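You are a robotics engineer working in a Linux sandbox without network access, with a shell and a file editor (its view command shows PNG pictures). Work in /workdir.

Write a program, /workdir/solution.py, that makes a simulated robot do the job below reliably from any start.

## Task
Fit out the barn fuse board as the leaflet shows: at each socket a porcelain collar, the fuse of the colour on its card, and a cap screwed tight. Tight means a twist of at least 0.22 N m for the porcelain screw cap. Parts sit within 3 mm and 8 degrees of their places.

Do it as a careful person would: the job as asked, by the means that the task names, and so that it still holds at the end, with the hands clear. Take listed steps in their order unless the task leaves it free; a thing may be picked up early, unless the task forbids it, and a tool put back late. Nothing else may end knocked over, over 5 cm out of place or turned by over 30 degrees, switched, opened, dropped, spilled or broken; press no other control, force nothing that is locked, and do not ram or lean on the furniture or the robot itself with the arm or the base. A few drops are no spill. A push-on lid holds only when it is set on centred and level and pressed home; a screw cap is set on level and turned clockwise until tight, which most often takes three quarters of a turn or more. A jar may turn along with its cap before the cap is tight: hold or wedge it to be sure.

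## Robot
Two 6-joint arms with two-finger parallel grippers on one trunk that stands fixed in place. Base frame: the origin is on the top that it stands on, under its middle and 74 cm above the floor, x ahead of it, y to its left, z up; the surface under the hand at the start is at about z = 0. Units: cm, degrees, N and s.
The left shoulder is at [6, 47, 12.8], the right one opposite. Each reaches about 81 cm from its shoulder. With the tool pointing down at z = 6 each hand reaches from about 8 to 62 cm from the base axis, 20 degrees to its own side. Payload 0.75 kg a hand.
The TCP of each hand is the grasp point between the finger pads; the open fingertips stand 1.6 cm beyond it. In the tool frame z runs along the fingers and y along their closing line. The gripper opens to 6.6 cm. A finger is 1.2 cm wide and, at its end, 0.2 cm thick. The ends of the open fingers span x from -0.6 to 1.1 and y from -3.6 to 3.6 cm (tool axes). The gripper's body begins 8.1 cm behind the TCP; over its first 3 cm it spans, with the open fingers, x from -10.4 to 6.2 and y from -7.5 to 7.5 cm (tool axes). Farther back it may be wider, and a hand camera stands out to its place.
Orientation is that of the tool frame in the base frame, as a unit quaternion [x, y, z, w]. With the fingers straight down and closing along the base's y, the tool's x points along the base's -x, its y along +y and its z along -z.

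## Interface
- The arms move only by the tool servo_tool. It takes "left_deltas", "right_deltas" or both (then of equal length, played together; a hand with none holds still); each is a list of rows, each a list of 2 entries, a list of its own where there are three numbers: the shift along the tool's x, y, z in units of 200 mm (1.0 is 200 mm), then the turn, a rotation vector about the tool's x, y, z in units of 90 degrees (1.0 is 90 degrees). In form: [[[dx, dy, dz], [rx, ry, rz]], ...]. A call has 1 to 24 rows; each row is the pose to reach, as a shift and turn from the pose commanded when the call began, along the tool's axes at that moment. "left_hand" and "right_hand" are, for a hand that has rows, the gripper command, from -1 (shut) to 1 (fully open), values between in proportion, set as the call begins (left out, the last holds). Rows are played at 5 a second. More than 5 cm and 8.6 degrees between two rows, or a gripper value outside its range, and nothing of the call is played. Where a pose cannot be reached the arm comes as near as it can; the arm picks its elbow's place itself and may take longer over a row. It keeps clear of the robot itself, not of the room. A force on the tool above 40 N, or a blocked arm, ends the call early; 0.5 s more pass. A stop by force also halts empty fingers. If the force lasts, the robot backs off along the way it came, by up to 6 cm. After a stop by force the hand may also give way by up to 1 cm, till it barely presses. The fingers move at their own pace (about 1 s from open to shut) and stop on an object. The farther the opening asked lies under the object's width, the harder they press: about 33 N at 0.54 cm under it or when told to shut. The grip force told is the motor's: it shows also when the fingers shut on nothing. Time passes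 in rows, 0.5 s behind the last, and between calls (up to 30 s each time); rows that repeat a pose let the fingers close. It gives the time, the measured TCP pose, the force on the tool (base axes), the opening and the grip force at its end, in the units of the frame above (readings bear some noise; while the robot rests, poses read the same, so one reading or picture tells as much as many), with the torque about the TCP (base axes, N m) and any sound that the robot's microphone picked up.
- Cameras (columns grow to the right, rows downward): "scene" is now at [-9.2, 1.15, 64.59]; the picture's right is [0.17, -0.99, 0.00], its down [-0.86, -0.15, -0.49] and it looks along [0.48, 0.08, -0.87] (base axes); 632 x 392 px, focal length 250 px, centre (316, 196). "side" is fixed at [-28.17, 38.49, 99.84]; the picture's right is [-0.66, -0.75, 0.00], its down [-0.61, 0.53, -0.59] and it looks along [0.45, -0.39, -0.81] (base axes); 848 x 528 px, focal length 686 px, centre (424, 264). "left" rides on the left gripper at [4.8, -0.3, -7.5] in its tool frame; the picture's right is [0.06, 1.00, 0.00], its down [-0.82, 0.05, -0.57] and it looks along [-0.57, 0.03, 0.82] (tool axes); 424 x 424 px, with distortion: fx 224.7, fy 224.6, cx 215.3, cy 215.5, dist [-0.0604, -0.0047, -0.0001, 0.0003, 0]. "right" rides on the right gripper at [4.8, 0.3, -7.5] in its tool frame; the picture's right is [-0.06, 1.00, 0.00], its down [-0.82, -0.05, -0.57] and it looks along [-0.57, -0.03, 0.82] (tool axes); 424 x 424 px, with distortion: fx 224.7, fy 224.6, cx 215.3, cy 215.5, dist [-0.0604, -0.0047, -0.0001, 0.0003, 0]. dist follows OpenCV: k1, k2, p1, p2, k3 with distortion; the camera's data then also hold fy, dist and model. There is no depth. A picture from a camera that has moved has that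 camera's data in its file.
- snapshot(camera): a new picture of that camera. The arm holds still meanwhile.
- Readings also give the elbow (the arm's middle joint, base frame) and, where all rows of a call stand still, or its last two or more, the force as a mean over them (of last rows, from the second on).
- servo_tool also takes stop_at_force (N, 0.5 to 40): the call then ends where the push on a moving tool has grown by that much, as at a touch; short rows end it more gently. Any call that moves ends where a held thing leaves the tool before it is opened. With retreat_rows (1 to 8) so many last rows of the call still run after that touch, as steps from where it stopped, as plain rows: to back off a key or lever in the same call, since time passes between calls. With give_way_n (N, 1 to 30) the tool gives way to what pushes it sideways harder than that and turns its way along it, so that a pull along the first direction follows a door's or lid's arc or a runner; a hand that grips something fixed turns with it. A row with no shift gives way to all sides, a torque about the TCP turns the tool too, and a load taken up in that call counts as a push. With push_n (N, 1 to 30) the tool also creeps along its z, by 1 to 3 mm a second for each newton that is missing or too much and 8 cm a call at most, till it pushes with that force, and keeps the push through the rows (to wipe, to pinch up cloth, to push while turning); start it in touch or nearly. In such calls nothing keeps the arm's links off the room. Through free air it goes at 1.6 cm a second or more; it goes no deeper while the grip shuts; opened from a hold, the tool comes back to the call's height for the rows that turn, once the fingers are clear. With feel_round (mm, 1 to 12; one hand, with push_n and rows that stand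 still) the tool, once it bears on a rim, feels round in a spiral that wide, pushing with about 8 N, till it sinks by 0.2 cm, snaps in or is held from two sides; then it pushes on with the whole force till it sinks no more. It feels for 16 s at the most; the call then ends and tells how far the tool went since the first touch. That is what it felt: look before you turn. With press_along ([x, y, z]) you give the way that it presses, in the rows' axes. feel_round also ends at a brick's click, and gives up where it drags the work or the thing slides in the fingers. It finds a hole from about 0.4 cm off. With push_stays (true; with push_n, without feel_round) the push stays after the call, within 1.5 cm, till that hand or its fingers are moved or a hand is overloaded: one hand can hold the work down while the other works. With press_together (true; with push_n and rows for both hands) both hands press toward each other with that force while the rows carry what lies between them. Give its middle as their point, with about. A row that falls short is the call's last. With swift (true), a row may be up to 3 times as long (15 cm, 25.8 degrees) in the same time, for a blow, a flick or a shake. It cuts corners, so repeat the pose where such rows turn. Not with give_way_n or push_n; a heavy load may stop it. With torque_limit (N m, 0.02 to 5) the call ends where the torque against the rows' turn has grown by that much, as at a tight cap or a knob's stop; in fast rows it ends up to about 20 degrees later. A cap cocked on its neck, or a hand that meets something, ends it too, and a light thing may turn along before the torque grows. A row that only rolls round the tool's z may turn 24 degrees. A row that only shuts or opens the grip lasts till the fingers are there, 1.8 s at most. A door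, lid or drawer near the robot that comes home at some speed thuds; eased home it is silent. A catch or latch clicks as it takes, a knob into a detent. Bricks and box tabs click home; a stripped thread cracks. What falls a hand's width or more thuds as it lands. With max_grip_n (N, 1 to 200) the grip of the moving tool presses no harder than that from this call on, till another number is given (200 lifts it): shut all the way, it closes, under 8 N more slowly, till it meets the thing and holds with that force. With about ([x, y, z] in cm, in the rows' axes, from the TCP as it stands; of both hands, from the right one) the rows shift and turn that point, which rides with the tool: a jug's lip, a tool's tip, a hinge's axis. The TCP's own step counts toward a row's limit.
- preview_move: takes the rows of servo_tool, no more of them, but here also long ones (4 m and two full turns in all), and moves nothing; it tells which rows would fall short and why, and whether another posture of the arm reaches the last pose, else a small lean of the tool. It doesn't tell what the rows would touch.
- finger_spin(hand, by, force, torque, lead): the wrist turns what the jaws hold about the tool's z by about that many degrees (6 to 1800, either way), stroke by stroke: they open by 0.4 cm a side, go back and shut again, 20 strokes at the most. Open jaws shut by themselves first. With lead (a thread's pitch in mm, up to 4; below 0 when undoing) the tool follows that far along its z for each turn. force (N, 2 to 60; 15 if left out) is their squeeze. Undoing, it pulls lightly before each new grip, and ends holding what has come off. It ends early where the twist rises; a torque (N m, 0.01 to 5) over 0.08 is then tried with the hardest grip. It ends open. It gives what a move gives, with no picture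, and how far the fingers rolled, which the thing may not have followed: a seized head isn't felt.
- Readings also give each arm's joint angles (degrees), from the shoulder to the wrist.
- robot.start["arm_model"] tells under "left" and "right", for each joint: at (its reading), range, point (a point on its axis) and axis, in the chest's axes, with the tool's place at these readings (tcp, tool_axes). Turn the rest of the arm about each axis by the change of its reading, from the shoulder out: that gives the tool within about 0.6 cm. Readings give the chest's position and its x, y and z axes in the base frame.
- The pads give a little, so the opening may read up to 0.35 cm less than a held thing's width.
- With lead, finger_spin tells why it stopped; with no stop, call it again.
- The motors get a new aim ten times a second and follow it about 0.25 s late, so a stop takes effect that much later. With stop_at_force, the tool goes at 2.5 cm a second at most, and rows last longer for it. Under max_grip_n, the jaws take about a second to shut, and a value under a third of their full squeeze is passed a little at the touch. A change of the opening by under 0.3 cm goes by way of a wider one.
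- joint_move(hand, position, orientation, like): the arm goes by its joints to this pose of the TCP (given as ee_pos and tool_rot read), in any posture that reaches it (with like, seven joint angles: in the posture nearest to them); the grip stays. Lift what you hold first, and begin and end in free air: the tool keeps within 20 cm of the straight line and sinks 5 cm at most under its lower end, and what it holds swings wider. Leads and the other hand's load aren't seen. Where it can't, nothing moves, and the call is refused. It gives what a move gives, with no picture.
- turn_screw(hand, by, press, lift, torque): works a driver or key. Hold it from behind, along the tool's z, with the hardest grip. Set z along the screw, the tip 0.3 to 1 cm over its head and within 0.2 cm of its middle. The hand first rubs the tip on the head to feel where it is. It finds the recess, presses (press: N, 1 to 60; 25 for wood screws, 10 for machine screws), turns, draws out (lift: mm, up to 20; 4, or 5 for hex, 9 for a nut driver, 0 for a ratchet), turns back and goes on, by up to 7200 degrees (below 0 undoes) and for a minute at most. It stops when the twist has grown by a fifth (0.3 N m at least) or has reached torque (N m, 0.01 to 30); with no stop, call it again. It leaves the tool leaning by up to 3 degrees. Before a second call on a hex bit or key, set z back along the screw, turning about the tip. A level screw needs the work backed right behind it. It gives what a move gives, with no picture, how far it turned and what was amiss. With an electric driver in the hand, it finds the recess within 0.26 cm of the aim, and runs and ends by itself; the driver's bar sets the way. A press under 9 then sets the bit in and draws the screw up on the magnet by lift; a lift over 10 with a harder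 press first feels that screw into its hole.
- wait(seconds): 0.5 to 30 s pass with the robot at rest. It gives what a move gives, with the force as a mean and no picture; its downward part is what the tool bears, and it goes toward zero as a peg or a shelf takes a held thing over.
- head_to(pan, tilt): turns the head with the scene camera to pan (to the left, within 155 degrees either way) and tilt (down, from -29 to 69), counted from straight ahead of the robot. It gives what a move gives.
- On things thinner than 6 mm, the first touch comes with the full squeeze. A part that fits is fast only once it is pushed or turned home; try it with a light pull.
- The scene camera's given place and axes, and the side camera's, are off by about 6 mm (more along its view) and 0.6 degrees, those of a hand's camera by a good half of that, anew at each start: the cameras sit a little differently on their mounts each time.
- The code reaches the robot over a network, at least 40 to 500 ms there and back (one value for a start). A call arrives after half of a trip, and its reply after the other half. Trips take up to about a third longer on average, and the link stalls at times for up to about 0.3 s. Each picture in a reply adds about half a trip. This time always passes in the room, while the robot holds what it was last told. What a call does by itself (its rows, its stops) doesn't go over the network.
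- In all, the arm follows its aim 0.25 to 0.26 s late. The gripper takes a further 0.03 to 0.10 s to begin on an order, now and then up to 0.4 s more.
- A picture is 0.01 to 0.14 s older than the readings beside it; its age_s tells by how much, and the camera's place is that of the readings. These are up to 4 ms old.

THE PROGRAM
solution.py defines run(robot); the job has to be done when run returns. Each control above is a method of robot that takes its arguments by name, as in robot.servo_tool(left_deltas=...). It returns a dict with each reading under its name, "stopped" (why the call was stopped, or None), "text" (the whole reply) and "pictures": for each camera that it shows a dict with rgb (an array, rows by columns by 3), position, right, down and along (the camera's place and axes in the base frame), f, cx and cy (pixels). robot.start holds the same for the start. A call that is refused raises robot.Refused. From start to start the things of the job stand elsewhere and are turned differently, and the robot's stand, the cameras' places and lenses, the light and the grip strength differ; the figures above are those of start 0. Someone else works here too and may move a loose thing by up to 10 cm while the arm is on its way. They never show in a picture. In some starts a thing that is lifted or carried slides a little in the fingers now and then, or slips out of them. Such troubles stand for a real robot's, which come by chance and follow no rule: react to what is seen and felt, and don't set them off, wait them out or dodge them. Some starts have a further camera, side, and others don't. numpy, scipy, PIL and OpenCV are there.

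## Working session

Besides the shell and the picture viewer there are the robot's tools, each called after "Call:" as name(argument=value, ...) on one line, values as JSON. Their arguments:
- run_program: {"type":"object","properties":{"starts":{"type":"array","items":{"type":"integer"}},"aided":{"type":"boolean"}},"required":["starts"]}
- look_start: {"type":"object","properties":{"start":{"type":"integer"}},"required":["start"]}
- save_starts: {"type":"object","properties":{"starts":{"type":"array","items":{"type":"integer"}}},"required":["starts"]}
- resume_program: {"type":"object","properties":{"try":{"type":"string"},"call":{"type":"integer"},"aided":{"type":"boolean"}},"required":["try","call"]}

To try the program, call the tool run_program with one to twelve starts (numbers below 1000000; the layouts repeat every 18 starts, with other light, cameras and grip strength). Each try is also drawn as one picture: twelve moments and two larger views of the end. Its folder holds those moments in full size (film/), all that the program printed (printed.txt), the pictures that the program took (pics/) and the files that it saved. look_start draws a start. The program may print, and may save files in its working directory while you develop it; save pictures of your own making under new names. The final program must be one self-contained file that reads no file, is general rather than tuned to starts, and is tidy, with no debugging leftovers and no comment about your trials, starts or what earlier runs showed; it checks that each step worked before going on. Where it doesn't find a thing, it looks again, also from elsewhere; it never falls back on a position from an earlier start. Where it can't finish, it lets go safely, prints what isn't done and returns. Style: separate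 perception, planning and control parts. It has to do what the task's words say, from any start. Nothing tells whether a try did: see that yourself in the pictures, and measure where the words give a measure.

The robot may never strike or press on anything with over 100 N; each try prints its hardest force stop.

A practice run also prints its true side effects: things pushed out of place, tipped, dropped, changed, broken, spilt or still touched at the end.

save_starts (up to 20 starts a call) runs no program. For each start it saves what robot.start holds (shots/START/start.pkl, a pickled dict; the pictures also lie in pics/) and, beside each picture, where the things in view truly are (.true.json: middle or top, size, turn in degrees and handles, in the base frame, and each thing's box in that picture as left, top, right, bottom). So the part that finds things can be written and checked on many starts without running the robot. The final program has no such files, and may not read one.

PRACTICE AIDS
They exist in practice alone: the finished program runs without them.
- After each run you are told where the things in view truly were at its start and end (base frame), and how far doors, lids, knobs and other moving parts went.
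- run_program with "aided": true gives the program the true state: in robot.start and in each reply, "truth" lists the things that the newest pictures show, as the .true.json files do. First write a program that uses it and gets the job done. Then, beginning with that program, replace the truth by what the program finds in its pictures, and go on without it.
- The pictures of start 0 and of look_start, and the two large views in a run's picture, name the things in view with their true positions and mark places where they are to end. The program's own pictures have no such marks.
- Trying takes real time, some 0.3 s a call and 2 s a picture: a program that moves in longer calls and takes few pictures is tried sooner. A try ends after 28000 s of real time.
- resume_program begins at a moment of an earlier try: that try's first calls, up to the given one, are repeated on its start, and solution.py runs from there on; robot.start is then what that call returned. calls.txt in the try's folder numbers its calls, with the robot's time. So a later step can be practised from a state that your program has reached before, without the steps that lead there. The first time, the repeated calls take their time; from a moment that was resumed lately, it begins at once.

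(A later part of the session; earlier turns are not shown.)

Call:
run_program(starts=[0,2,8,11], aided=true)

```text
start 0: the program ran to its end; ended at 73 s after 68 calls; force stops 0; side effects: none; picture: runs/004_start0/film.png
truly, at the start (base frame, cm): porcelain collar middle [22.1, 27.5, 0.6], turned 155.0 degrees; green fuse cartridge middle [29.3, 35.2, 2.5], turned -118.0 degrees; porcelain collar middle [29.4, 48.4, 0.6], turned -122.0 degrees; blue fuse cartridge middle [6.2, 15.4, 2.5], turned 2.0 degrees; porcelain collar middle [34.4, 25.3, 0.6], turned -100.0 degrees; red fuse cartridge middle [29.2, -13.0, 2.5], turned 155.0 degrees; porcelain collar middle [47.6, 31.0, 0.6], turned 138.0 degrees; yellow fuse cartridge middle [12.7, -1.3, 2.5], turned -42.0 degrees; porcelain screw cap middle [16.3, -18.1, 1.7], turned -143.0 degrees; porcelain screw cap middle [8.7, -26.5, 1.7], turned -92.0 degrees; porcelain screw cap middle [24.0, -20.0, 1.7], turned 73.0 degrees; porcelain screw cap middle [16.6, -34.0, 1.7], turned 83.0 degrees; fuse block middle [11.5, 18.0, 1.1], turned -90.0 degrees
truly, at the end (base frame, cm): porcelain collar middle [22.1, 27.5, 0.6], turned 155.0 degrees; green fuse cartridge middle [29.3, 35.2, 2.5], turned -118.0 degrees; porcelain collar middle [29.4, 48.4, 0.6], turned -122.0 degrees; blue fuse cartridge middle [6.2, 15.4, 2.5], turned 2.0 degrees; porcelain collar middle [34.4, 25.3, 0.6], turned -100.0 degrees; red fuse cartridge middle [29.2, -13.0, 2.5], turned 155.0 degrees; porcelain collar middle [47.6, 31.0, 0.6], turned 138.0 degrees; yellow fuse cartridge middle [12.7, -1.3, 2.5], turned -42.0 degrees; porcelain screw cap middle [16.3, -18.1, 1.7], turned -143.0 degrees;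 porcelain screw cap middle [8.7, -26.5, 1.7], turned -92.0 degrees; porcelain screw cap middle [24.0, -20.0, 1.7], turned 73.0 degrees; porcelain screw cap middle [16.6, -34.0, 1.7], turned 83.0 degrees; fuse block middle [11.5, 18.0, 1.1], turned -90.0 degrees; fuse board leaflet middle [49.5, -1.6, 13.3], turned -80.0 degrees
] 6.61 None
board 7 clk 15.2 err [ 0.14 -0.22 -1.33] [-1.86 -0.08  0.  ] F [1.8, 6.5, -1.5] 6.61 None
board 4 clk 16.9 err [ 0.19 -0.21 -1.07] [-2.   -0.58  0.37] F [2.3, 7.5, -0.6] 6.61 None
board 9 clk 19.7 err [ 0.12 -0.34 -0.48] [-0.99 -0.63  0.26] F [-1.1, -6.7, -0.4] 6.61 None
board 5 clk 21.7 err [ 0.24 -0.38 -0.46] [-0.81 -0.38  0.38] F [0.0, -7.8, -1.0] 6.61 None
board 7 clk 24.2 err [ 0.2  -0.19 -0.39] [-0.83 -0.86 -0.12] F [-4.7, -9.0, -2.5] 6.61 None
board 5 clk 26.1 err [ 0.    0.2  -1.35] [-1.72  0.22  0.45] F [4.4, 8.9, 1.7] 6.61 None
cap 7 clk 28.5 err [ 0.12  0.07 -0.44] [-1.15 -0.11 -0.34] F [4.6, 6.1, 1.5] 6.61 None
cap 3 clk 30.1 err [0.17 0.11 0.27] [-0.34 -0.57  0.11] F [0.3, 0.3, 3.1] 6.61 None
cap 5 clk 32.1 err [0.27 0.13 0.14] [ 0.25 -0.17 -0.4 ] F [0.7, 0.6, 2.2] 6.61 None
cap 5 clk 34.1 err [-0.05 -0.31 -0.34] [-0.92 -1.03 -0.11] F [-3.3, -5.2, -2.2] 6.61 None
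board 11 clk 37.3 err [-0.05  0.35 -0.12] [ 0.57 -0.34 -0.11] F [-2.8, 5.0, -2.1] 6.59 None
board 3 clk 38.9 err [0.08 0.12 0.28] [ 0.34 -0.34 -0.11] F [0.9, -0.4, 2.3] 6.59 None
board 2 clk 40.3 err [ 0.05  0.03 -0.38] [1.26 0.11 0.11] F [3.4, -7.4, -0.3] 6.59 None
board 7 clk 42.7 err [ 0.    0.25 -0.76] [1.62 0.32 0.18] F [-1.0, 0.7, -3.1] 6.59 None
board 7 clk 45.1 err [ 0.03  0.21 -0.66] [1.38 0.24 0.16] F [0.0, 0.0, -3.8] 6.59 None
board 7 clk 47.4 err [ 0.21  0.   -0.48] [1.48 0.14 0.1 ] F [1.7, -6.8, 0.0] 6.59 None
board 3 clk 49.0 err [ 0.1   0.2  -0.21] [ 0.79 -0.17 -0.04] F [-0.3, 6.1, -0.8] 6.59 None
col 10 clk 52.1 err [ 0.29 -0.11 -0.06] [ 0.23 -0.23  0.11] F [2.7, -3.9, 0.0] 6.59 None
col 4 clk 53.9 err [ 0.28 -0.07  0.28] [-0.   -0.46  0.11] F [-0.4, -0.8, 2.6] 6.59 None
col 5 clk 55.9 err [ 0.16 -0.11  0.11] [-0.68 -0.17  0.26] F [0.3, -0.2, 2.0] 6.59 None
col 5 clk 57.9 err [-0.01  0.12 -0.16] [ 0.34 -0.57  0.11] F [-2.5, 3.8, -1.8] 6.59 None
fuse 7 clk 60.3 err [-0.18  0.02 -0.19] [0.39 0.34 0.23] F [-3.9, 2.4, -1.9] 6.59 None
fuse 3 clk 61.9 err [ 0.19 -0.04  0.27] [-0.03 -0.36  0.08] F [0.3, -0.6, 2.4] 6.59 None
fuse 5 clk 63.9 err [ 0.08 -0.08 -0.07] [ 0.19  0.18 -0.76] F [5.5, -0.4, 0.8] 6.59 None
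grip 5 clk 66.5 err [-0.08  0.12 -0.02] [-0.09 -0.21 -0.13] F [-4.1, 2.4, -2.7] 5.0 None
grip 1 clk 68.5 err [-0.05  0.11 -0.02] [-0.09 -0.21 -0.13] F [-3.7, 0.6, -1.5] 3.32 None
grip 1 clk 70.4 err [-0.03  0.1  -0.01] [-0.04 -0.11 -0.13] F [-2.9, 0.9, -1.4] 1.69 None
grip 1 clk 72.4 err [-0.03  0.1  -0.01] [-0.04 -0.11 -0.13] F [-3.5, 0.8, -1.4] 0.01 None

start 2: the program ran to its end; ended at 91 s after 68 calls; force stops 0; side effects: none; picture: runs/004_start2/film.png
truly, at the start (base frame, cm): porcelain collar middle [37.2, 28.3, 0.6], turned -66.0 degrees; green fuse cartridge middle [27.0, 31.5, 2.5], turned 170.0 degrees; porcelain collar middle [33.9, 43.2, 0.6], turned 72.0 degrees; blue fuse cartridge middle [10.5, 22.2, 2.5], turned -27.0 degrees; porcelain collar middle [47.2, 31.8, 0.6], turned -77.0 degrees; red fuse cartridge middle [16.4, -4.1, 2.5], turned 148.0 degrees; porcelain collar middle [42.2, 42.7, 0.6], turned 58.0 degrees; yellow fuse cartridge middle [23.7, 0.2, 2.5], turned -174.0 degrees; porcelain screw cap middle [8.4, -3.2, 1.7], turned 107.0 degrees; porcelain screw cap middle [27.6, -34.8, 1.7], turned -55.0 degrees; porcelain screw cap middle [26.2, -15.6, 1.7], turned 60.0 degrees; porcelain screw cap middle [35.9, -28.2, 1.7], turned -177.0 degrees; fuse block middle [21.5, 18.0, 1.1], turned -90.0 degrees
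truly, at the end (base frame, cm): porcelain collar middle [37.2, 28.3, 0.6], turned -66.0 degrees; green fuse cartridge middle [27.0, 31.5, 2.5], turned 170.0 degrees; porcelain collar middle [27.3, 39.6, 0.6], turned 64.0 degrees; blue fuse cartridge middle [10.5, 22.2, 2.5], turned -27.0 degrees; porcelain collar middle [47.2, 31.8, 0.6], turned -77.0 degrees; red fuse cartridge middle [16.4, -4.1, 2.5], turned 148.0 degrees; porcelain collar middle [42.2, 42.7, 0.6], turned 58.0 degrees; yellow fuse cartridge middle [23.7, 0.2, 2.5], turned -174.0 degrees; porcelain screw cap middle [8.4, -3.2, 1.7], turned 107.0 degrees; porcelain screw cap middle [27.6, -34.8, 1.7], turned -55.0 degrees; porcelain screw cap middle [26.2, -15.6, 1.7], turned 60.0 degrees; porcelain screw cap middle [35.9, -28.2, 1.7], turned -177.0 degrees; fuse block middle [21.5, 18.0, 1.1], turned -90.0 degrees; fuse board leaflet middle [63.0, -1.8, 13.3], turned -77.0 degrees
board 7 clk 17.9 err [ 0.14 -0.12 -1.37] [-1.7   0.24 -0.32] F [3.8, 6.5, -1.3] 6.61 None
board 4 clk 20.3 err [ 0.03 -0.09 -1.23] [-1.92  0.01  0.33] F [6.1, 7.8, -0.8] 6.61 None
board 9 clk 23.6 err [ 0.09 -0.42 -0.38] [-0.87 -0.34 -0.06] F [-2.0, -5.7, 0.1] 6.61 None
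board 5 clk 26.1 err [ 0.06 -0.4  -0.45] [-0.75 -0.38  0.15] F [-2.1, -8.6, -1.6] 6.61 None
board 7 clk 28.9 err [ 0.13 -0.24 -0.41] [-1.28 -0.86 -0.06] F [-7.6, -12.2, -4.6] 6.61 None
board 5 clk 31.5 err [ 0.18  0.05 -1.53] [-1.94  0.28  0.09] F [9.7, 13.8, 3.0] 6.61 None
cap 10 clk 34.9 err [ 0.11  0.03 -0.41] [-0.8   0.23 -0.34] F [5.5, 3.8, 0.0] 6.61 None
cap 3 clk 37.0 err [0.11 0.04 0.48] [ 0.   -0.92  0.  ] F [0.7, 1.2, 3.0] 6.61 None
cap 5 clk 39.5 err [ 0.2  -0.03 -0.21] [-0.55  0.2  -0.53] F [3.9, 4.0, -1.9] 6.61 None
cap 5 clk 41.9 err [-0.3  -0.12 -0.04] [-0.57 -0.8   0.11] F [-5.1, -2.5, -2.3] 6.61 None
board 13 clk 45.9 err [-0.06  0.13 -0.09] [ 0.46 -0.11 -0.11] F [-4.7, 5.5, -3.2] 6.61 None
board 3 clk 47.9 err [ 0.09 -0.07  0.19] [ 0.46 -0.69  0.  ] F [-0.2, -0.8, 1.9] 6.61 None
board 2 clk 49.7 err [ 0.02 -0.13 -0.3 ] [ 1.03 -0.23  0.23] F [3.3, -3.3, 1.3] 6.61 None
board 7 clk 52.6 err [-0.05  0.11 -0.89] [1.32 0.2  0.08] F [3.0, -4.7, -1.7] 6.61 None
board 7 clk 55.5 err [ 0.03  0.15 -0.72] [1.3  0.16 0.16] F [-0.6, 0.8, -2.6] 6.61 None
board 7 clk 58.3 err [ 0.12  0.02 -0.53] [ 1.43  0.1  -0.32] F [4.4, -5.5, -0.6] 6.61 None
board 3 clk 60.3 err [ 0.07  0.3  -0.16] [ 0.43 -0.51  0.04] F [-3.7, 5.1, -1.0] 6.61 None
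col 16 clk 65.0 err [-0.1  -0.05 -0.04] [-0.11 -0.23  0.11] F [-5.0, 1.4, -2.6] 6.61 None
col 4 clk 67.3 err [0.26 0.   0.38] [-0.   -0.57  0.23] F [-0.6, -0.2, 3.1] 6.61 None
col 5 clk 69.7 err [0.13 0.04 0.02] [-0.24  0.09  1.13] F [4.7, -1.7, -0.9] 6.61 None
col 5 clk 72.4 err [-0.18  0.03 -0.12] [ 0.11 -0.57 -0.23] F [-3.9, -0.1, -1.8] 6.61 None
fuse 7 clk 75.2 err [ 0.18  0.11 -0.13] [ 0.34 -0.39  0.23] F [3.9, -2.6, 0.4] 6.61 None
fuse 3 clk 77.3 err [0.23 0.08 0.29] [-0.03 -0.98  0.08] F [0.8, 0.5, 2.5] 6.61 None
fuse 5 clk 79.7 err [ 0.05  0.07 -0.05] [ 0.32 -0.35 -0.62] F [4.2, -2.3, -0.5] 6.61 None
grip 5 clk 82.7 err [-0.01  0.05 -0.15] [ 0.14 -0.55 -0.03] F [-2.9, 2.5, -2.7] 5.0 None
grip 1 clk 85.2 err [ 0.01  0.03 -0.12] [ 0.1  -0.66 -0.03] F [-2.2, 1.5, -1.3] 3.3 None
grip 1 clk 87.8 err [ 0.03  0.02 -0.1 ] [ 0.1  -0.66 -0.03] F [-1.7, 1.6, -1.5] 1.69 None
grip 1 clk 90.2 err [ 0.03  0.03 -0.07] [ 0.1  -0.66 -0.03] F [-1.5, 1.6, -0.8] 0.0 None

start 8: the program ran to its end; ended at 67 s after 68 calls; force stops 0; side effects: none; picture: runs/004_start8/film.png
truly, at the start (base frame, cm): porcelain collar middle [27.7, 26.7, 0.6], turned -108.0 degrees; green fuse cartridge middle [13.0, 28.5, 2.5], turned 12.0 degrees; porcelain collar middle [35.1, 38.7, 0.6], turned -94.0 degrees; blue fuse cartridge middle [21.3, 11.4, 2.5], turned 21.0 degrees; porcelain collar middle [43.3, 22.5, 0.6], turned -9.0 degrees; red fuse cartridge middle [1.2, 17.3, 2.5], turned 33.0 degrees; porcelain collar middle [45.5, 32.1, 0.6], turned 156.0 degrees; yellow fuse cartridge middle [17.0, -11.5, 2.5], turned -59.0 degrees; porcelain screw cap middle [3.6, -9.7, 1.7], turned 119.0 degrees; porcelain screw cap middle [11.3, -27.1, 1.7], turned -135.0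 degrees; porcelain screw cap middle [38.6, -22.6, 1.7], turned -137.0 degrees; porcelain screw cap middle [21.3, -24.7, 1.7], turned 97.0 degrees; fuse block middle [16.5, 13.0, 1.1], turned -90.0 degrees; fuse board leaflet middle [58.4, -12.4, 13.3], turned -101.0 degrees
truly, at the end (base frame, cm): porcelain collar middle [27.7, 26.7, 0.6], turned -108.0 degrees; green fuse cartridge middle [13.0, 28.5, 2.5], turned 12.0 degrees; porcelain collar middle [35.1, 38.7, 0.6], turned -94.0 degrees; blue fuse cartridge middle [21.3, 11.4, 2.5], turned 21.0 degrees; porcelain collar middle [43.3, 22.5, 0.6], turned -9.0 degrees; red fuse cartridge middle [1.2, 17.3, 2.5], turned 33.0 degrees; porcelain collar middle [45.5, 32.1, 0.6], turned 156.0 degrees; yellow fuse cartridge middle [17.0, -11.5, 2.5], turned -59.0 degrees; porcelain screw cap middle [3.6, -9.7, 1.7], turned 119.0 degrees; porcelain screw cap middle [11.3, -27.1, 1.7], turned -135.0 degrees; porcelain screw cap middle [38.6, -22.6, 1.7], turned -137.0 degrees; porcelain screw cap middle [21.3, -24.7, 1.7], turned 97.0 degrees; fuse block middle [16.5, 13.0, 1.1], turned -90.0 degrees; fuse board leaflet middle [58.4, -12.4, 13.3], turned -101.0 degrees
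oard 7 clk 13.6 err [-0.06  0.01 -0.63] [-0.65  0.49 -0.16] F [1.5, 3.7, -2.2] 6.59 None
board 4 clk 15.4 err [-0.09  0.05 -0.42] [-0.76  0.34  0.32] F [4.4, 6.3, -0.8] 6.59 None
board 9 clk 18.3 err [ 0.02 -0.18  0.21] [ 0.5  -0.32 -0.24] F [-2.1, -5.0, -1.4] 6.59 None
board 5 clk 20.1 err [ 0.03 -0.26  0.16] [ 0.64 -0.16 -0.18] F [0.4, -6.0, -0.9] 6.59 None
board 7 clk 22.3 err [ 0.04 -0.13  0.14] [ 0.33 -0.75 -0.16] F [-4.3, -6.8, -3.0] 6.59 None
board 5 clk 24.1 err [-0.03  0.13 -0.73] [-0.49  0.84  0.34] F [5.8, 8.8, 0.4] 6.59 None
cap 7 clk 26.5 err [ 0.05 -0.01 -0.64] [ 0.    1.03 -0.34] F [7.4, 5.7, 0.2] 6.59 None
cap 3 clk 27.9 err [0.   0.19 0.48] [ 0.69  0.   -0.11] F [0.1, -0.7, 2.5] 6.59 None
cap 5 clk 29.7 err [ 0.   -0.04 -0.47] [ 0.03  1.06 -0.47] F [4.2, 5.5, -3.0] 6.59 None
cap 5 clk 31.6 err [-0.17 -0.13  0.09] [ 0.46 -0.34  0.23] F [-4.9, -4.0, -0.8] 6.59 None
board 7 clk 33.8 err [-0.12  0.16 -0.18] [ 0.69  0.34 -0.11] F [-3.1, 6.7, -1.7] 6.59 None
board 3 clk 35.3 err [ 0.21 -0.14  0.38] [-0.11 -0.11 -0.  ] F [0.7, -1.9, 3.2] 6.59 None
board 2 clk 36.5 err [-0.08 -0.24 -0.57] [1.15 0.57 0.11] F [5.2, -7.9, -0.6] 6.59 None
board 7 clk 38.8 err [-0.14  0.11 -1.1 ] [1.39 0.66 0.18] F [-0.4, 0.3, -6.0] 6.59 None
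board 7 clk 41.1 err [-0.03  0.1  -0.9 ] [1.38 0.57 0.32] F [1.5, -3.0, -2.4] 6.59 None
board 7 clk 43.3 err [ 0.02 -0.05 -0.5 ] [1.   0.26 0.06] F [4.1, -7.1, -0.2] 6.59 None
board 3 clk 44.8 err [ 0.03  0.37 -0.1 ] [ 0.62 -0.19  0.05] F [-2.4, 6.9, -0.9] 6.59 None
col 11 clk 47.8 err [ 0.06 -0.26  0.1 ] [ 0.   -0.11 -0.23] F [5.4, -4.2, 0.2] 6.59 None
col 4 clk 49.5 err [ 0.18 -0.27  0.68] [-0.34 -0.34 -0.11] F [0.2, -1.0, 2.8] 6.59 None
col 5 clk 51.3 err [ 0.16 -0.14  0.15] [-0.47  0.45  0.33] F [1.8, -3.9, -1.2] 6.59 None
col 5 clk 53.2 err [-0.17  0.21 -0.19] [ 0.23 -0.23 -0.11] F [-4.5, 3.6, -2.3] 6.59 None
fuse 7 clk 55.4 err [ 0.11 -0.23  0.18] [-0.26 -0.63  0.48] F [1.8, -4.8, 0.7] 6.59 None
fuse 3 clk 56.9 err [ 0.09 -0.22  0.38] [-0.47 -0.55  0.33] F [-0.5, -1.5, 3.2] 6.59 None
fuse 5 clk 58.8 err [ 0.1  -0.12  0.19] [-0.01 -0.07  0.76] F [-1.2, -3.7, 0.9] 6.59 None
grip 5 clk 61.2 err [-0.08  0.16 -0.17] [ 0.06 -0.15  0.08] F [-1.4, 2.6, -3.6] 4.99 None
grip 1 clk 63.1 err [-0.07  0.14 -0.13] [ 0.06 -0.15  0.08] F [-1.1, -0.2, -2.3] 3.29 None
grip 1 clk 64.9 err [-0.04  0.13 -0.11] [ 0.02 -0.26  0.23] F [1.2, -0.8, -1.8] 1.74 None
grip 1 clk 66.8 err [-0.04  0.1  -0.09] [-0.07 -0.47  0.23] F [0.2, 2.7, -2.0] 0.0 None

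start 11: the program ran to its end; ended at 72 s after 68 calls; force stops 0; side effects: none; picture: runs/004_start11/film.png
truly, at the start (base frame, cm): porcelain collar middle [35.4, 20.5, 0.6], turned -128.0 degrees; green fuse cartridge middle [19.7, 22.4, 2.5], turned 58.0 degrees; porcelain collar middle [21.1, 41.4, 0.6], turned 15.0 degrees; blue fuse cartridge middle [46.7, 14.3, 2.5], turned 173.0 degrees; porcelain collar middle [51.3, 28.6, 0.6], turned -36.0 degrees; red fuse cartridge middle [35.3, -28.1, 2.5], turned -4.0 degrees; porcelain collar middle [45.1, 37.1, 0.6], turned -135.0 degrees; yellow fuse cartridge middle [31.9, 33.0, 2.5], turned -151.0 degrees; porcelain screw cap middle [25.6, -19.5, 1.7], turned -100.0 degrees; porcelain screw cap middle [25.4, -27.3, 1.7], turned 26.0 degrees; porcelain screw cap middle [27.5, -13.9, 1.7], turned 10.0 degrees; porcelain screw cap middle [40.7, -34.5, 1.7], turned -53.0 degrees; fuse block middle [26.5, 13.0, 1.1], turned -90.0 degrees; fuse board leaflet middle [63.8, -4.0, 13.3], turned -89.0 degrees
truly, at the end (base frame, cm): porcelain collar middle [35.4, 20.5, 0.6], turned -128.0 degrees; green fuse cartridge middle [19.7, 22.4, 2.5], turned 58.0 degrees; porcelain collar middle [21.1, 41.4, 0.6], turned 15.0 degrees; blue fuse cartridge middle [46.7, 14.3, 2.5], turned 173.0 degrees; porcelain collar middle [51.3, 28.6, 0.6], turned -36.0 degrees; red fuse cartridge middle [35.3, -28.1, 2.5], turned -4.0 degrees; porcelain collar middle [45.1, 37.1, 0.6], turned -135.0 degrees; yellow fuse cartridge middle [31.9, 33.0, 2.5], turned -151.0 degrees; porcelain screw cap middle [25.6, -19.5, 1.7], turned -100.0 degrees; porcelain screw cap middle [25.4, -27.3, 1.7], turned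 26.0 degrees; porcelain screw cap middle [27.5, -13.9, 1.7], turned 10.0 degrees; porcelain screw cap middle [40.7, -34.5, 1.7], turned -53.0 degrees; fuse block middle [26.5, 13.0, 1.1], turned -90.0 degrees; fuse board leaflet middle [63.8, -4.0, 13.3], turned -89.0 degrees
 0.72  0.03] F [8.7, 9.9, 1.4] 6.59 None
board 7 clk 13.7 err [-0.09  0.13 -0.77] [-0.73  0.73 -0.16] F [4.5, 6.9, -0.3] 6.59 None
board 4 clk 15.4 err [-0.2  -0.02 -0.35] [-0.92  0.62  0.55] F [6.2, 6.2, 0.1] 6.59 None
board 9 clk 18.2 err [-0.1  -0.33  0.05] [0.18 0.17 0.09] F [-2.8, -6.8, -1.9] 6.59 None
board 5 clk 20.2 err [-0.12 -0.21  0.18] [ 0.33 -0.13  0.09] F [-3.4, -7.8, -1.7] 6.59 None
board 7 clk 22.5 err [ 0.03 -0.16  0.18] [-0.01 -0.52 -0.11] F [-9.0, -10.3, -3.1] 6.59 None
board 5 clk 24.4 err [-0.16  0.3  -0.8 ] [-0.37  1.29  0.57] F [9.4, 9.3, 2.3] 6.59 None
cap 11 clk 27.6 err [ 0.08  0.09 -0.34] [ 0.34  0.8  -0.11] F [7.0, 2.5, 1.1] 6.59 None
cap 3 clk 29.1 err [0.21 0.16 0.42] [ 0.8  -0.46 -0.11] F [0.9, 0.3, 3.6] 6.59 None
cap 5 clk 31.0 err [ 0.06  0.04 -0.12] [ 0.6   0.92 -0.77] F [5.2, 4.0, -1.2] 6.59 None
cap 5 clk 33.0 err [-0.39 -0.04  0.  ] [0.8  0.   0.23] F [-6.3, -1.5, -1.6] 6.59 None
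board 10 clk 35.9 err [ 0.05  0.09 -0.21] [0.57 0.34 0.  ] F [-4.0, 5.2, -1.3] 6.57 None
board 3 clk 37.4 err [-0.02  0.01  0.34] [-0.23 -0.34 -0.11] F [1.4, -0.8, 1.5] 6.57 None
board 2 clk 38.7 err [ 0.01  0.05 -1.05] [1.15 0.8  0.23] F [8.0, -9.2, -0.5] 6.57 None
board 7 clk 41.0 err [-0.02  0.09 -1.3 ] [1.37 0.92 0.08] F [2.5, -4.0, -1.6] 6.57 None
board 7 clk 43.5 err [ 0.04 -0.03 -1.09] [0.97 0.81 0.16] F [7.3, -8.4, 0.5] 6.57 None
board 7 clk 45.9 err [ 0.06  0.07 -0.9 ] [ 1.06  0.74 -0.15] F [5.3, -6.5, -0.5] 6.57 None
board 3 clk 47.4 err [ 0.03  0.05 -0.03] [ 0.3   0.08 -0.22] F [-4.2, 5.3, -0.2] 6.57 None
col 18 clk 52.0 err [0.24 0.   0.14] [-0.57 -0.57 -0.  ] F [3.1, -2.6, 0.4] 6.57 None
col 4 clk 53.7 err [ 0.15 -0.15  0.35] [-0.46 -0.46 -0.  ] F [0.6, 0.3, 3.0] 6.57 None
col 5 clk 55.4 err [ 0.23 -0.19  0.22] [-0.18  9.59 -0.18] F [2.8, -2.7, 2.3] 6.59 None
col 5 clk 57.3 err [ 1.53 -0.06 -0.31] [-0.23  9.64 -0.34] F [-2.1, 0.5, -1.3] 6.6 None
fuse 8 clk 59.9 err [1.39 0.44 0.18] [0.38 9.9  0.16] F [-2.5, 3.6, 0.6] 6.6 None
fuse 3 clk 61.4 err [0.79 0.14 0.69] [-0.2   9.4   0.05] F [0.4, -0.3, 2.9] 6.6 None
fuse 5 clk 63.3 err [0.72 0.05 0.19] [ 0.42 10.26  0.41] F [2.9, -4.4, -1.1] 6.6 None
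grip 5 clk 65.9 err [1.62 0.12 0.08] [-0.01  9.57 -0.1 ] F [-4.0, 3.6, -1.3] 5.0 None
grip 1 clk 68.0 err [1.66 0.05 0.07] [ 0.23  9.84 -0.1 ] F [-3.3, 4.4, -1.7] 3.3 None
grip 1 clk 70.0 err [1.68 0.02 0.08] [ 0.18  9.74 -0.1 ] F [-0.4, 0.1, 0.1] 1.62 None
grip 1 clk 72.0 err [1.69 0.   0.07] [ 0.18  9.74 -0.1 ] F [1.1, -1.8, 0.3] 0.06 None
```

```bash
cd /workdir; ls runs; ls -la --time-style=full-iso runs/*/log.pkl runs/*/solution.py
```

```text
002_start1
003_start1
004_start0
004_start11
004_start2
004_start8
-rw-r--r-- 1 agent agent   630250 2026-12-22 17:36:32.130242669 +0000 runs/003_start1/log.pkl
-rw-r--r-- 1 agent agent     2287 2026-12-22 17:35:56.989569823 +0000 runs/003_start1/solution.py
-rw-r--r-- 1 agent agent 21743692 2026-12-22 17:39:21.481797437 +0000 runs/004_start0/log.pkl
-rw-r--r-- 1 agent agent     1777 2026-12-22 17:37:44.954922771 +0000 runs/004_start0/solution.py
-rw-r--r-- 1 agent agent 21744101 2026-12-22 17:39:19.825797511 +0000 runs/004_start11/log.pkl
-rw-r--r-- 1 agent agent     1777 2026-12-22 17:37:45.600322492 +0000 runs/004_start11/solution.py
-rw-r--r-- 1 agent agent 21743643 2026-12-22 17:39:33.629796891 +0000 runs/004_start2/log.pkl
-rw-r--r-- 1 agent agent     1777 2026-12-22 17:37:44.337507517 +0000 runs/004_start2/solution.py
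-rw-r--r-- 1 agent agent 21743850 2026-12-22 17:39:13.997797773 +0000 runs/004_start8/log.pkl
-rw-r--r-- 1 agent agent     1777 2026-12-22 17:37:45.127992566 +0000 runs/004_start8/solution.py
```

```bash
cd /workdir; cat > dev/mont.py <<'EOF'
import sys,pickle,cv2,numpy as np
def mont(ims,cols,out,labels=None,scale=1):
    ims=[cv2.resize(i,None,fx=scale,fy=scale,interpolation=cv2.INTER_CUBIC) if scale!=1 else i.copy() for i in ims]
    h=max(i.shape[0] for i in ims); w=max(i.shape[1] for i in ims)
    rows=(len(ims)+cols-1)//cols
    M=np.zeros((rows*h,cols*w,3),np.uint8)
    for k,i in enumerate(ims):
        i=np.ascontiguousarray(i)
        if labels: cv2.putText(i,str(labels[k]),(4,i.shape[0]-8),0,0.55,(255,255,0),1,cv2.LINE_AA)
        M[k//cols*h:k//cols*h+i.shape[0],k%cols*w:k%cols*w+i.shape[1]]=i
    cv2.imwrite(out,M[:,:,::-1])
EOF
python3 -c "
import sys; sys.path.insert(0,'dev')
from mont import *
s,L=pickle.load(open('runs/004_start8/log.pkl','rb'))
print(L[3]['pic']['text'],L[3]['pic']['taken']); print(L[3]['r']['text']); print(list(L[3]['r']))
ims=[e['pic']['pictures'][e['side']]['rgb'] for e in L]
mont(ims[:16],4,'v/a.png',list(range(16)))
mont(ims[16:],5,'v/b.png',list(range(16,40)))
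s,L=pickle.load(open('runs/004_start11/log.pkl','rb'))
print(L[25]['r']['text'])
"
```

```text
taken 
clock: 7.9
left_ee_pos: [28.23, 21.3, 28.71]
left_tool_rot: [0.002, 1.0, 0.006, -0.005]
left_contact_force: [-1.2, 2.2, -1.8]
left_ft_torque: [-0.09, -0.07, 0.0]
left_opening: 6.59
left_grip_force: 0.0
left_joint angles: [49.1, -2.1, 0.0, 81.2, 0.0, 101.9, 48.9]
left_elbow: [9.3, 43.23, 43.14]
right_ee_pos: [28.36, -8.8, 10.36]
right_tool_rot: [0.002, 1.0, -0.005, -0.007]
right_contact_force: [4.2, 8.1, 0.4]
right_ft_torque: [-0.17, 0.15, -0.01]
right_opening: 6.59
right_grip_force: 0.0
right_joint angles: [59.5, 20.0, 0.0, 86.7, 0.4, 74.2, 59.6]
right_elbow: [14.0, -33.5, 39.17]
right joints allow a turn about the tool's z of: [110.0, -230.0]
chest position: [-0.02, -0.01, 12.79]
chest axes: [[1.0, 0.0, 0.0], [0.0, 1.0, 0.0], [0.0, 0.0, 1.0]]
head pan, tilt: [2.4, 63.4]
['stopped', 'text', 'clock', 'left_ee_pos', 'left_tool_rot', 'left_contact_force', 'left_ft_torque', 'left_opening', 'left_grip_force', 'left_joint angles', 'left_elbow', 'right_ee_pos', 'right_tool_rot', 'right_contact_force', 'right_ft_torque', 'right_opening', 'right_grip_force', 'right_joint angles', 'right_elbow', "right joints allow a turn about the tool's z of", 'chest position', 'chest axes', 'head pan, tilt', 'truth', 'pictures']
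clock: 55.4
left_ee_pos: [21.33, 41.21, 5.22]
left_tool_rot: [0.001, 0.976, -0.002, 0.22]
left_contact_force: [2.8, -2.7, 2.3]
left_ft_torque: [0.21, 0.23, 0.07]
left_opening: 6.59
left_grip_force: 0.0
left_joint angles: [40.2, -45.6, 0.0, 165.1, -23.7, 42.9, 55.0]
left_elbow: [-7.33, 58.39, 38.31]
left hand out of reach, approached as far as the arm can: row 4 (row 4: the arm would meet the robot's body; short by 0.0 cm and 3.0 degrees)
right_ee_pos: [40.5, -34.51, 15.14]
right_tool_rot: [-0.001, 1.0, 0.009, -0.001]
right_contact_force: [-2.0, -0.5, -0.5]
right_ft_torque: [-0.03, -0.09, -0.02]
right_opening: 6.59
right_grip_force: 0.0
right_joint angles: [19.4, 3.0, 0.0, 101.1, 1.0, 75.7, 19.0]
right_elbow: [12.93, -44.47, 42.45]
left joints allow a turn about the tool's z of: [30.0, 0.0]
chest position: [-0.01, -0.0, 12.78]
chest axes: [[1.0, 0.0, 0.0], [0.0, 1.0, 0.0], [0.0, 0.0, 1.0]]
head pan, tilt: [5.4, 56.6]
```

View /workdir/v/a.png

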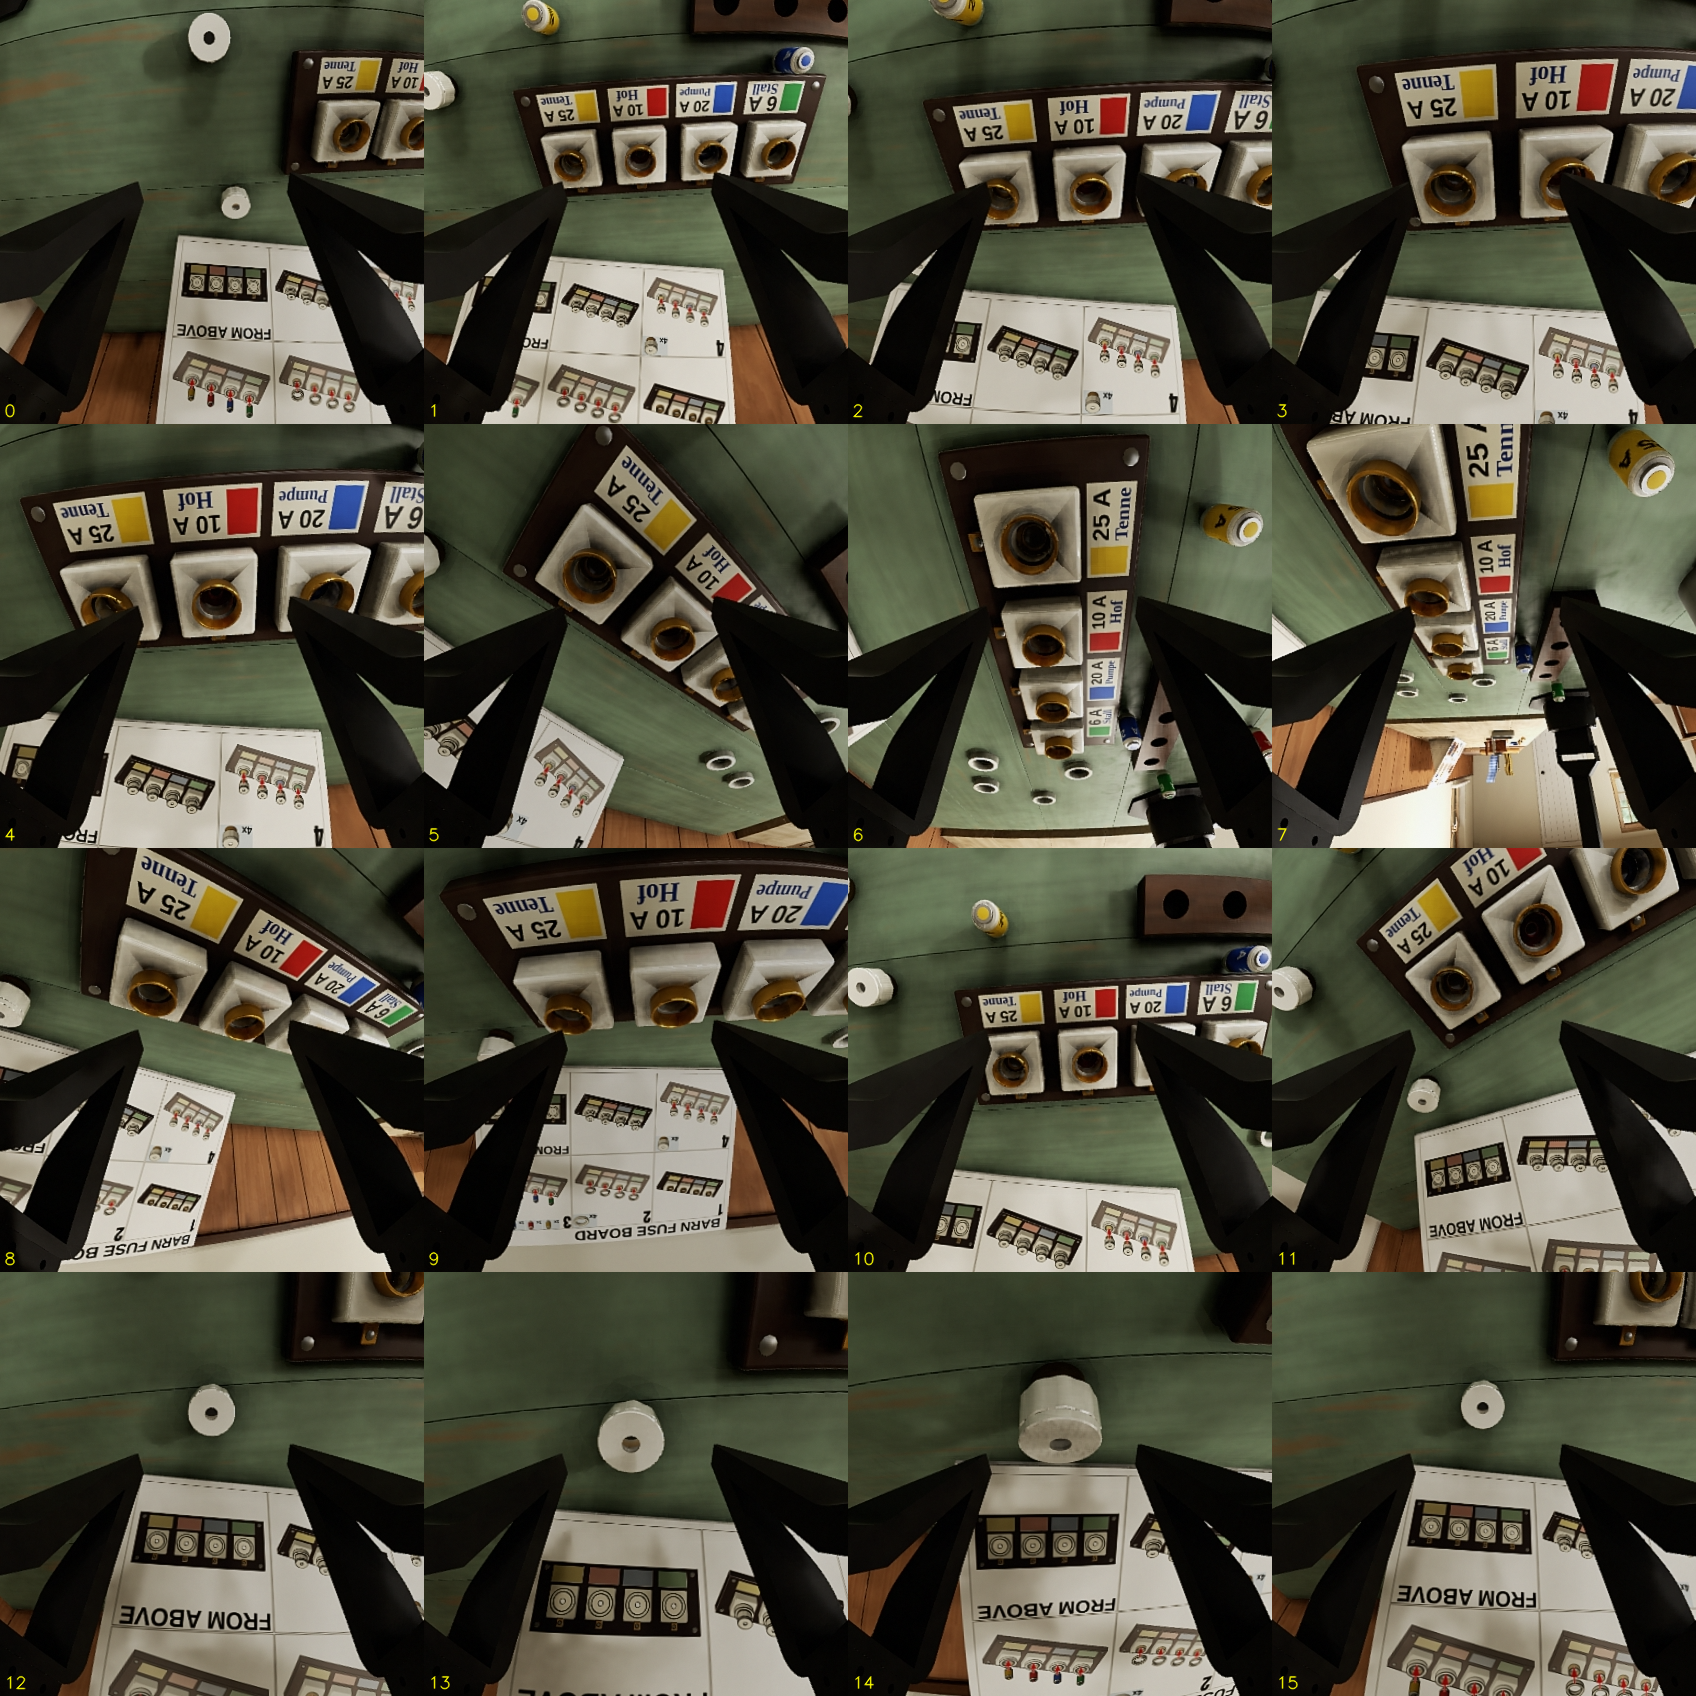

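View /workdir/v/b.png

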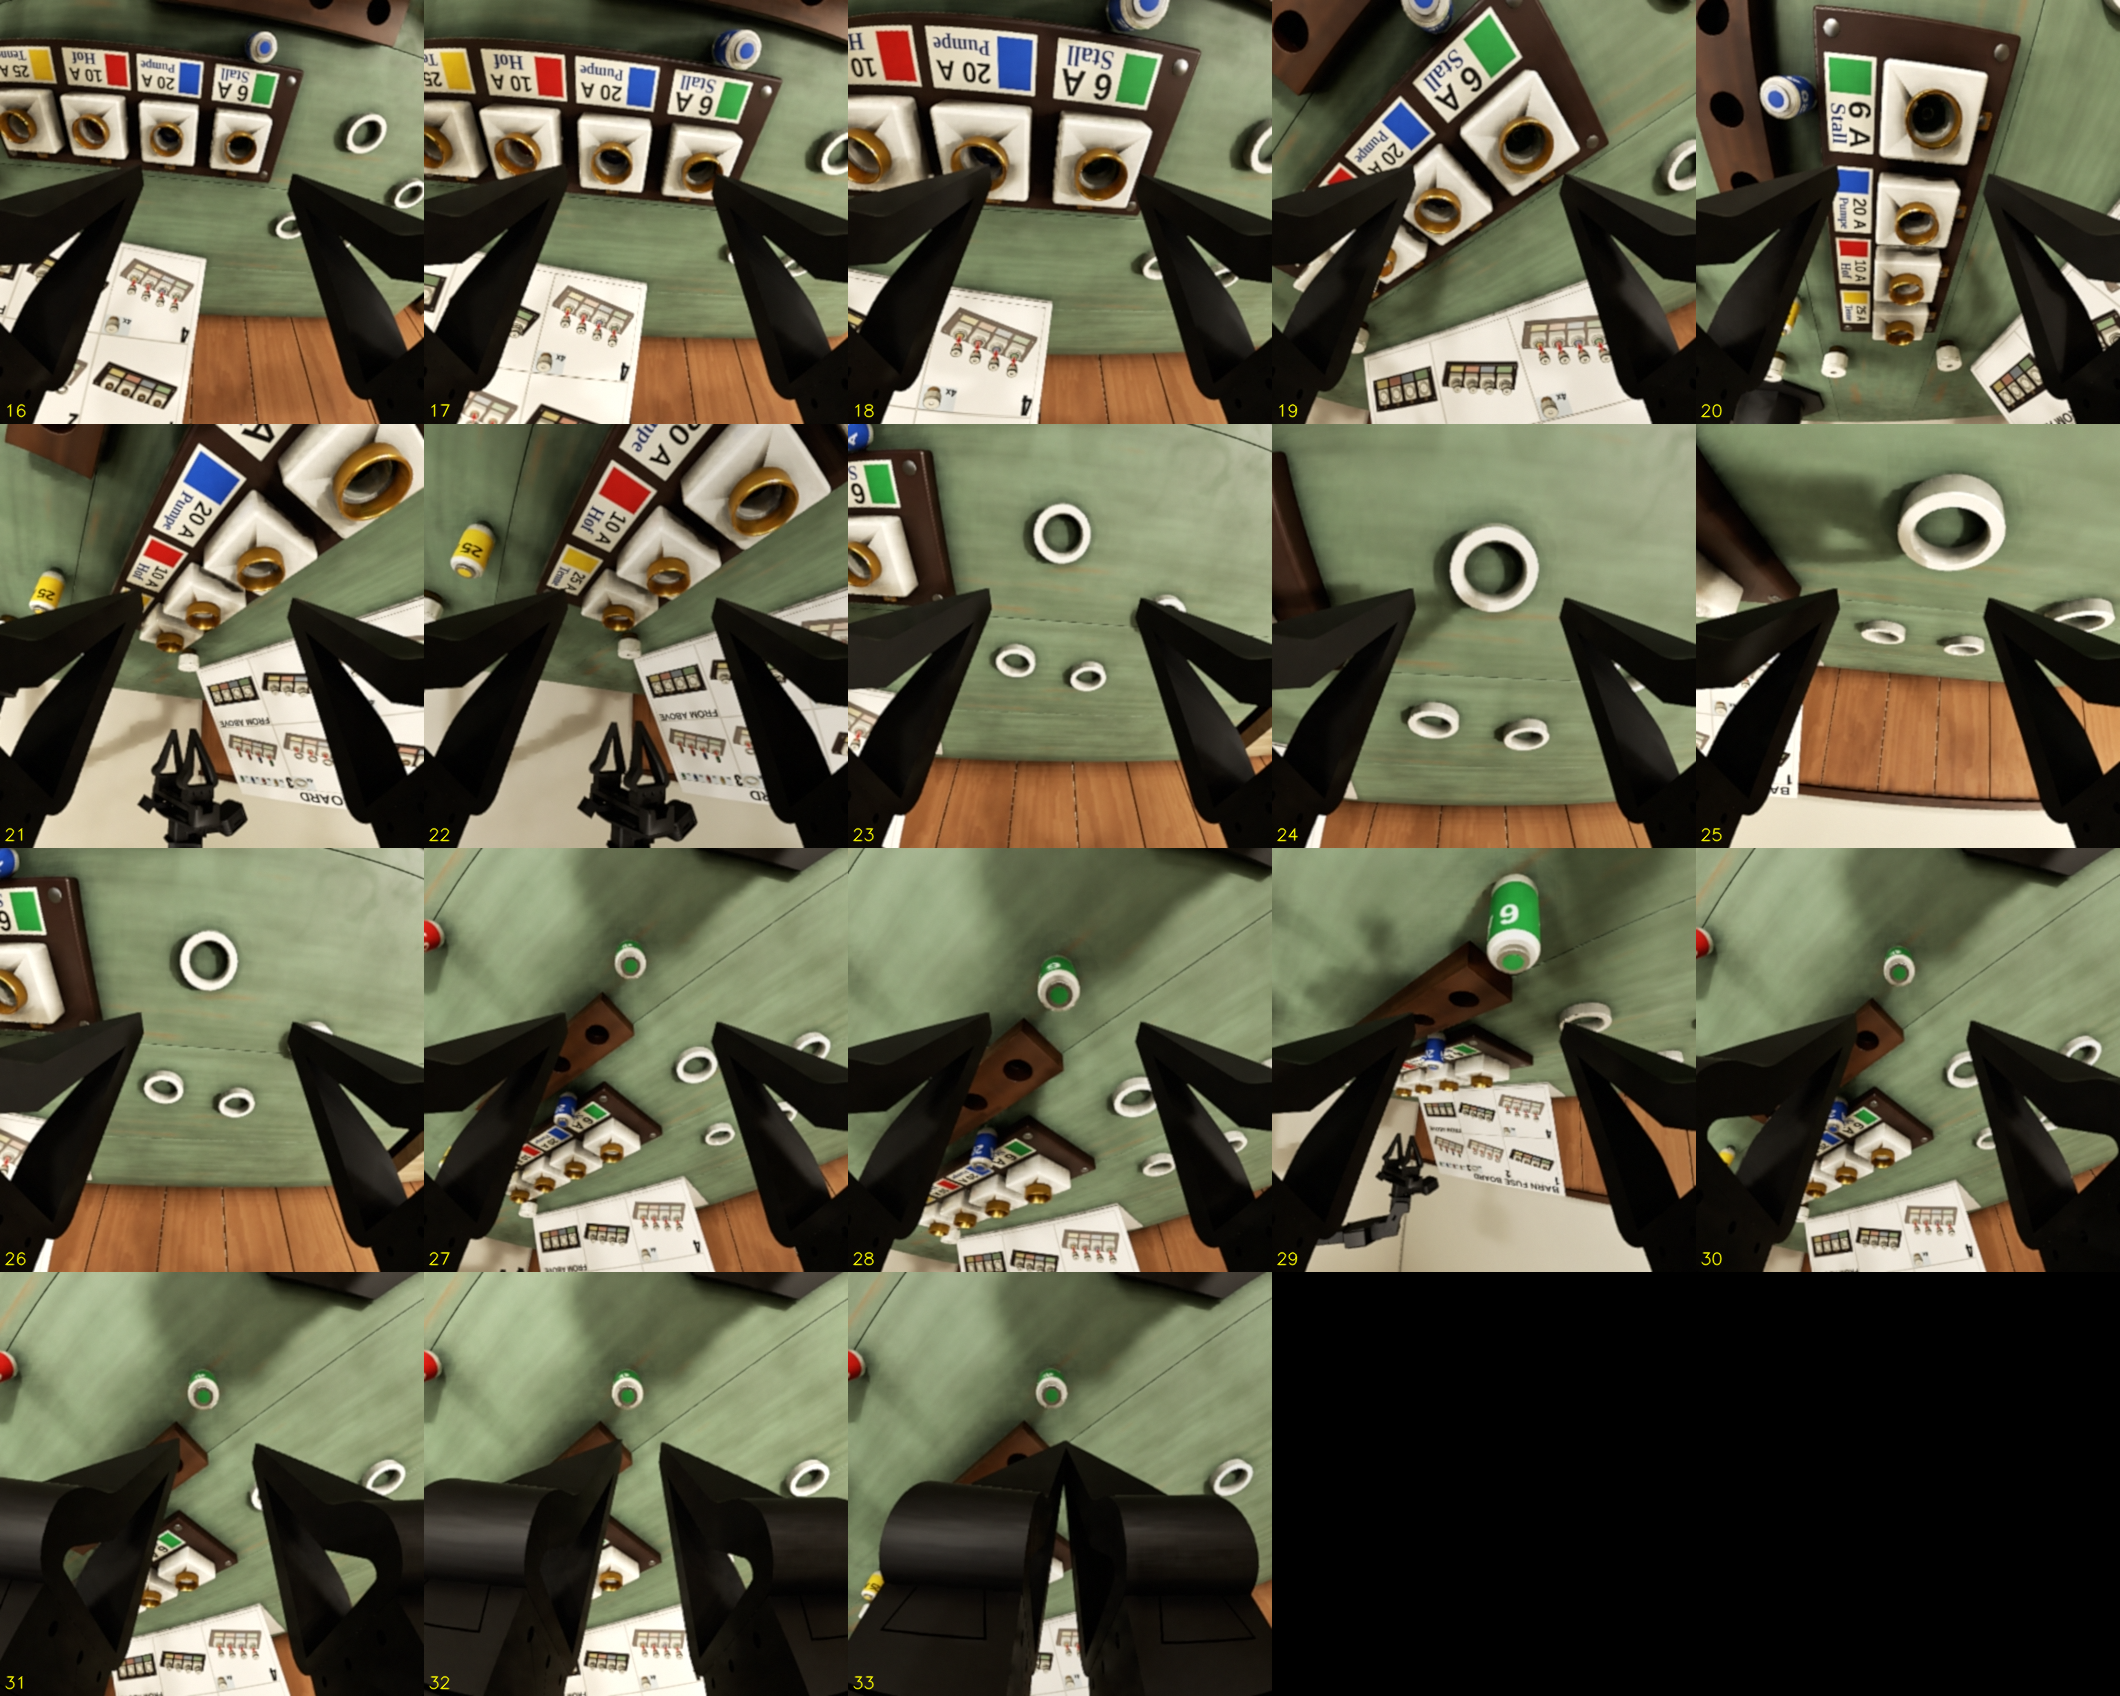

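```bash
cd /workdir; python3 -c "
import sys; sys.path.insert(0,'dev')
from mont import *
ims=[]
for st in (8,0):
    s,L=pickle.load(open(f'runs/004_start{st}/log.pkl','rb'))
    I=[e['pic']['pictures'][e['side']]['rgb'] for e in L]
    g=lambda im:(255*(im/255.)**0.6).astype(np.uint8)
    ims+=[g(I[14][60:200,140:280]),g(I[29][10:150,160:300]),g(I[7][10:150,40:180])]
mont(ims,3,'v/a.png',scale=3.5)
"
```

```text
(no output)
```

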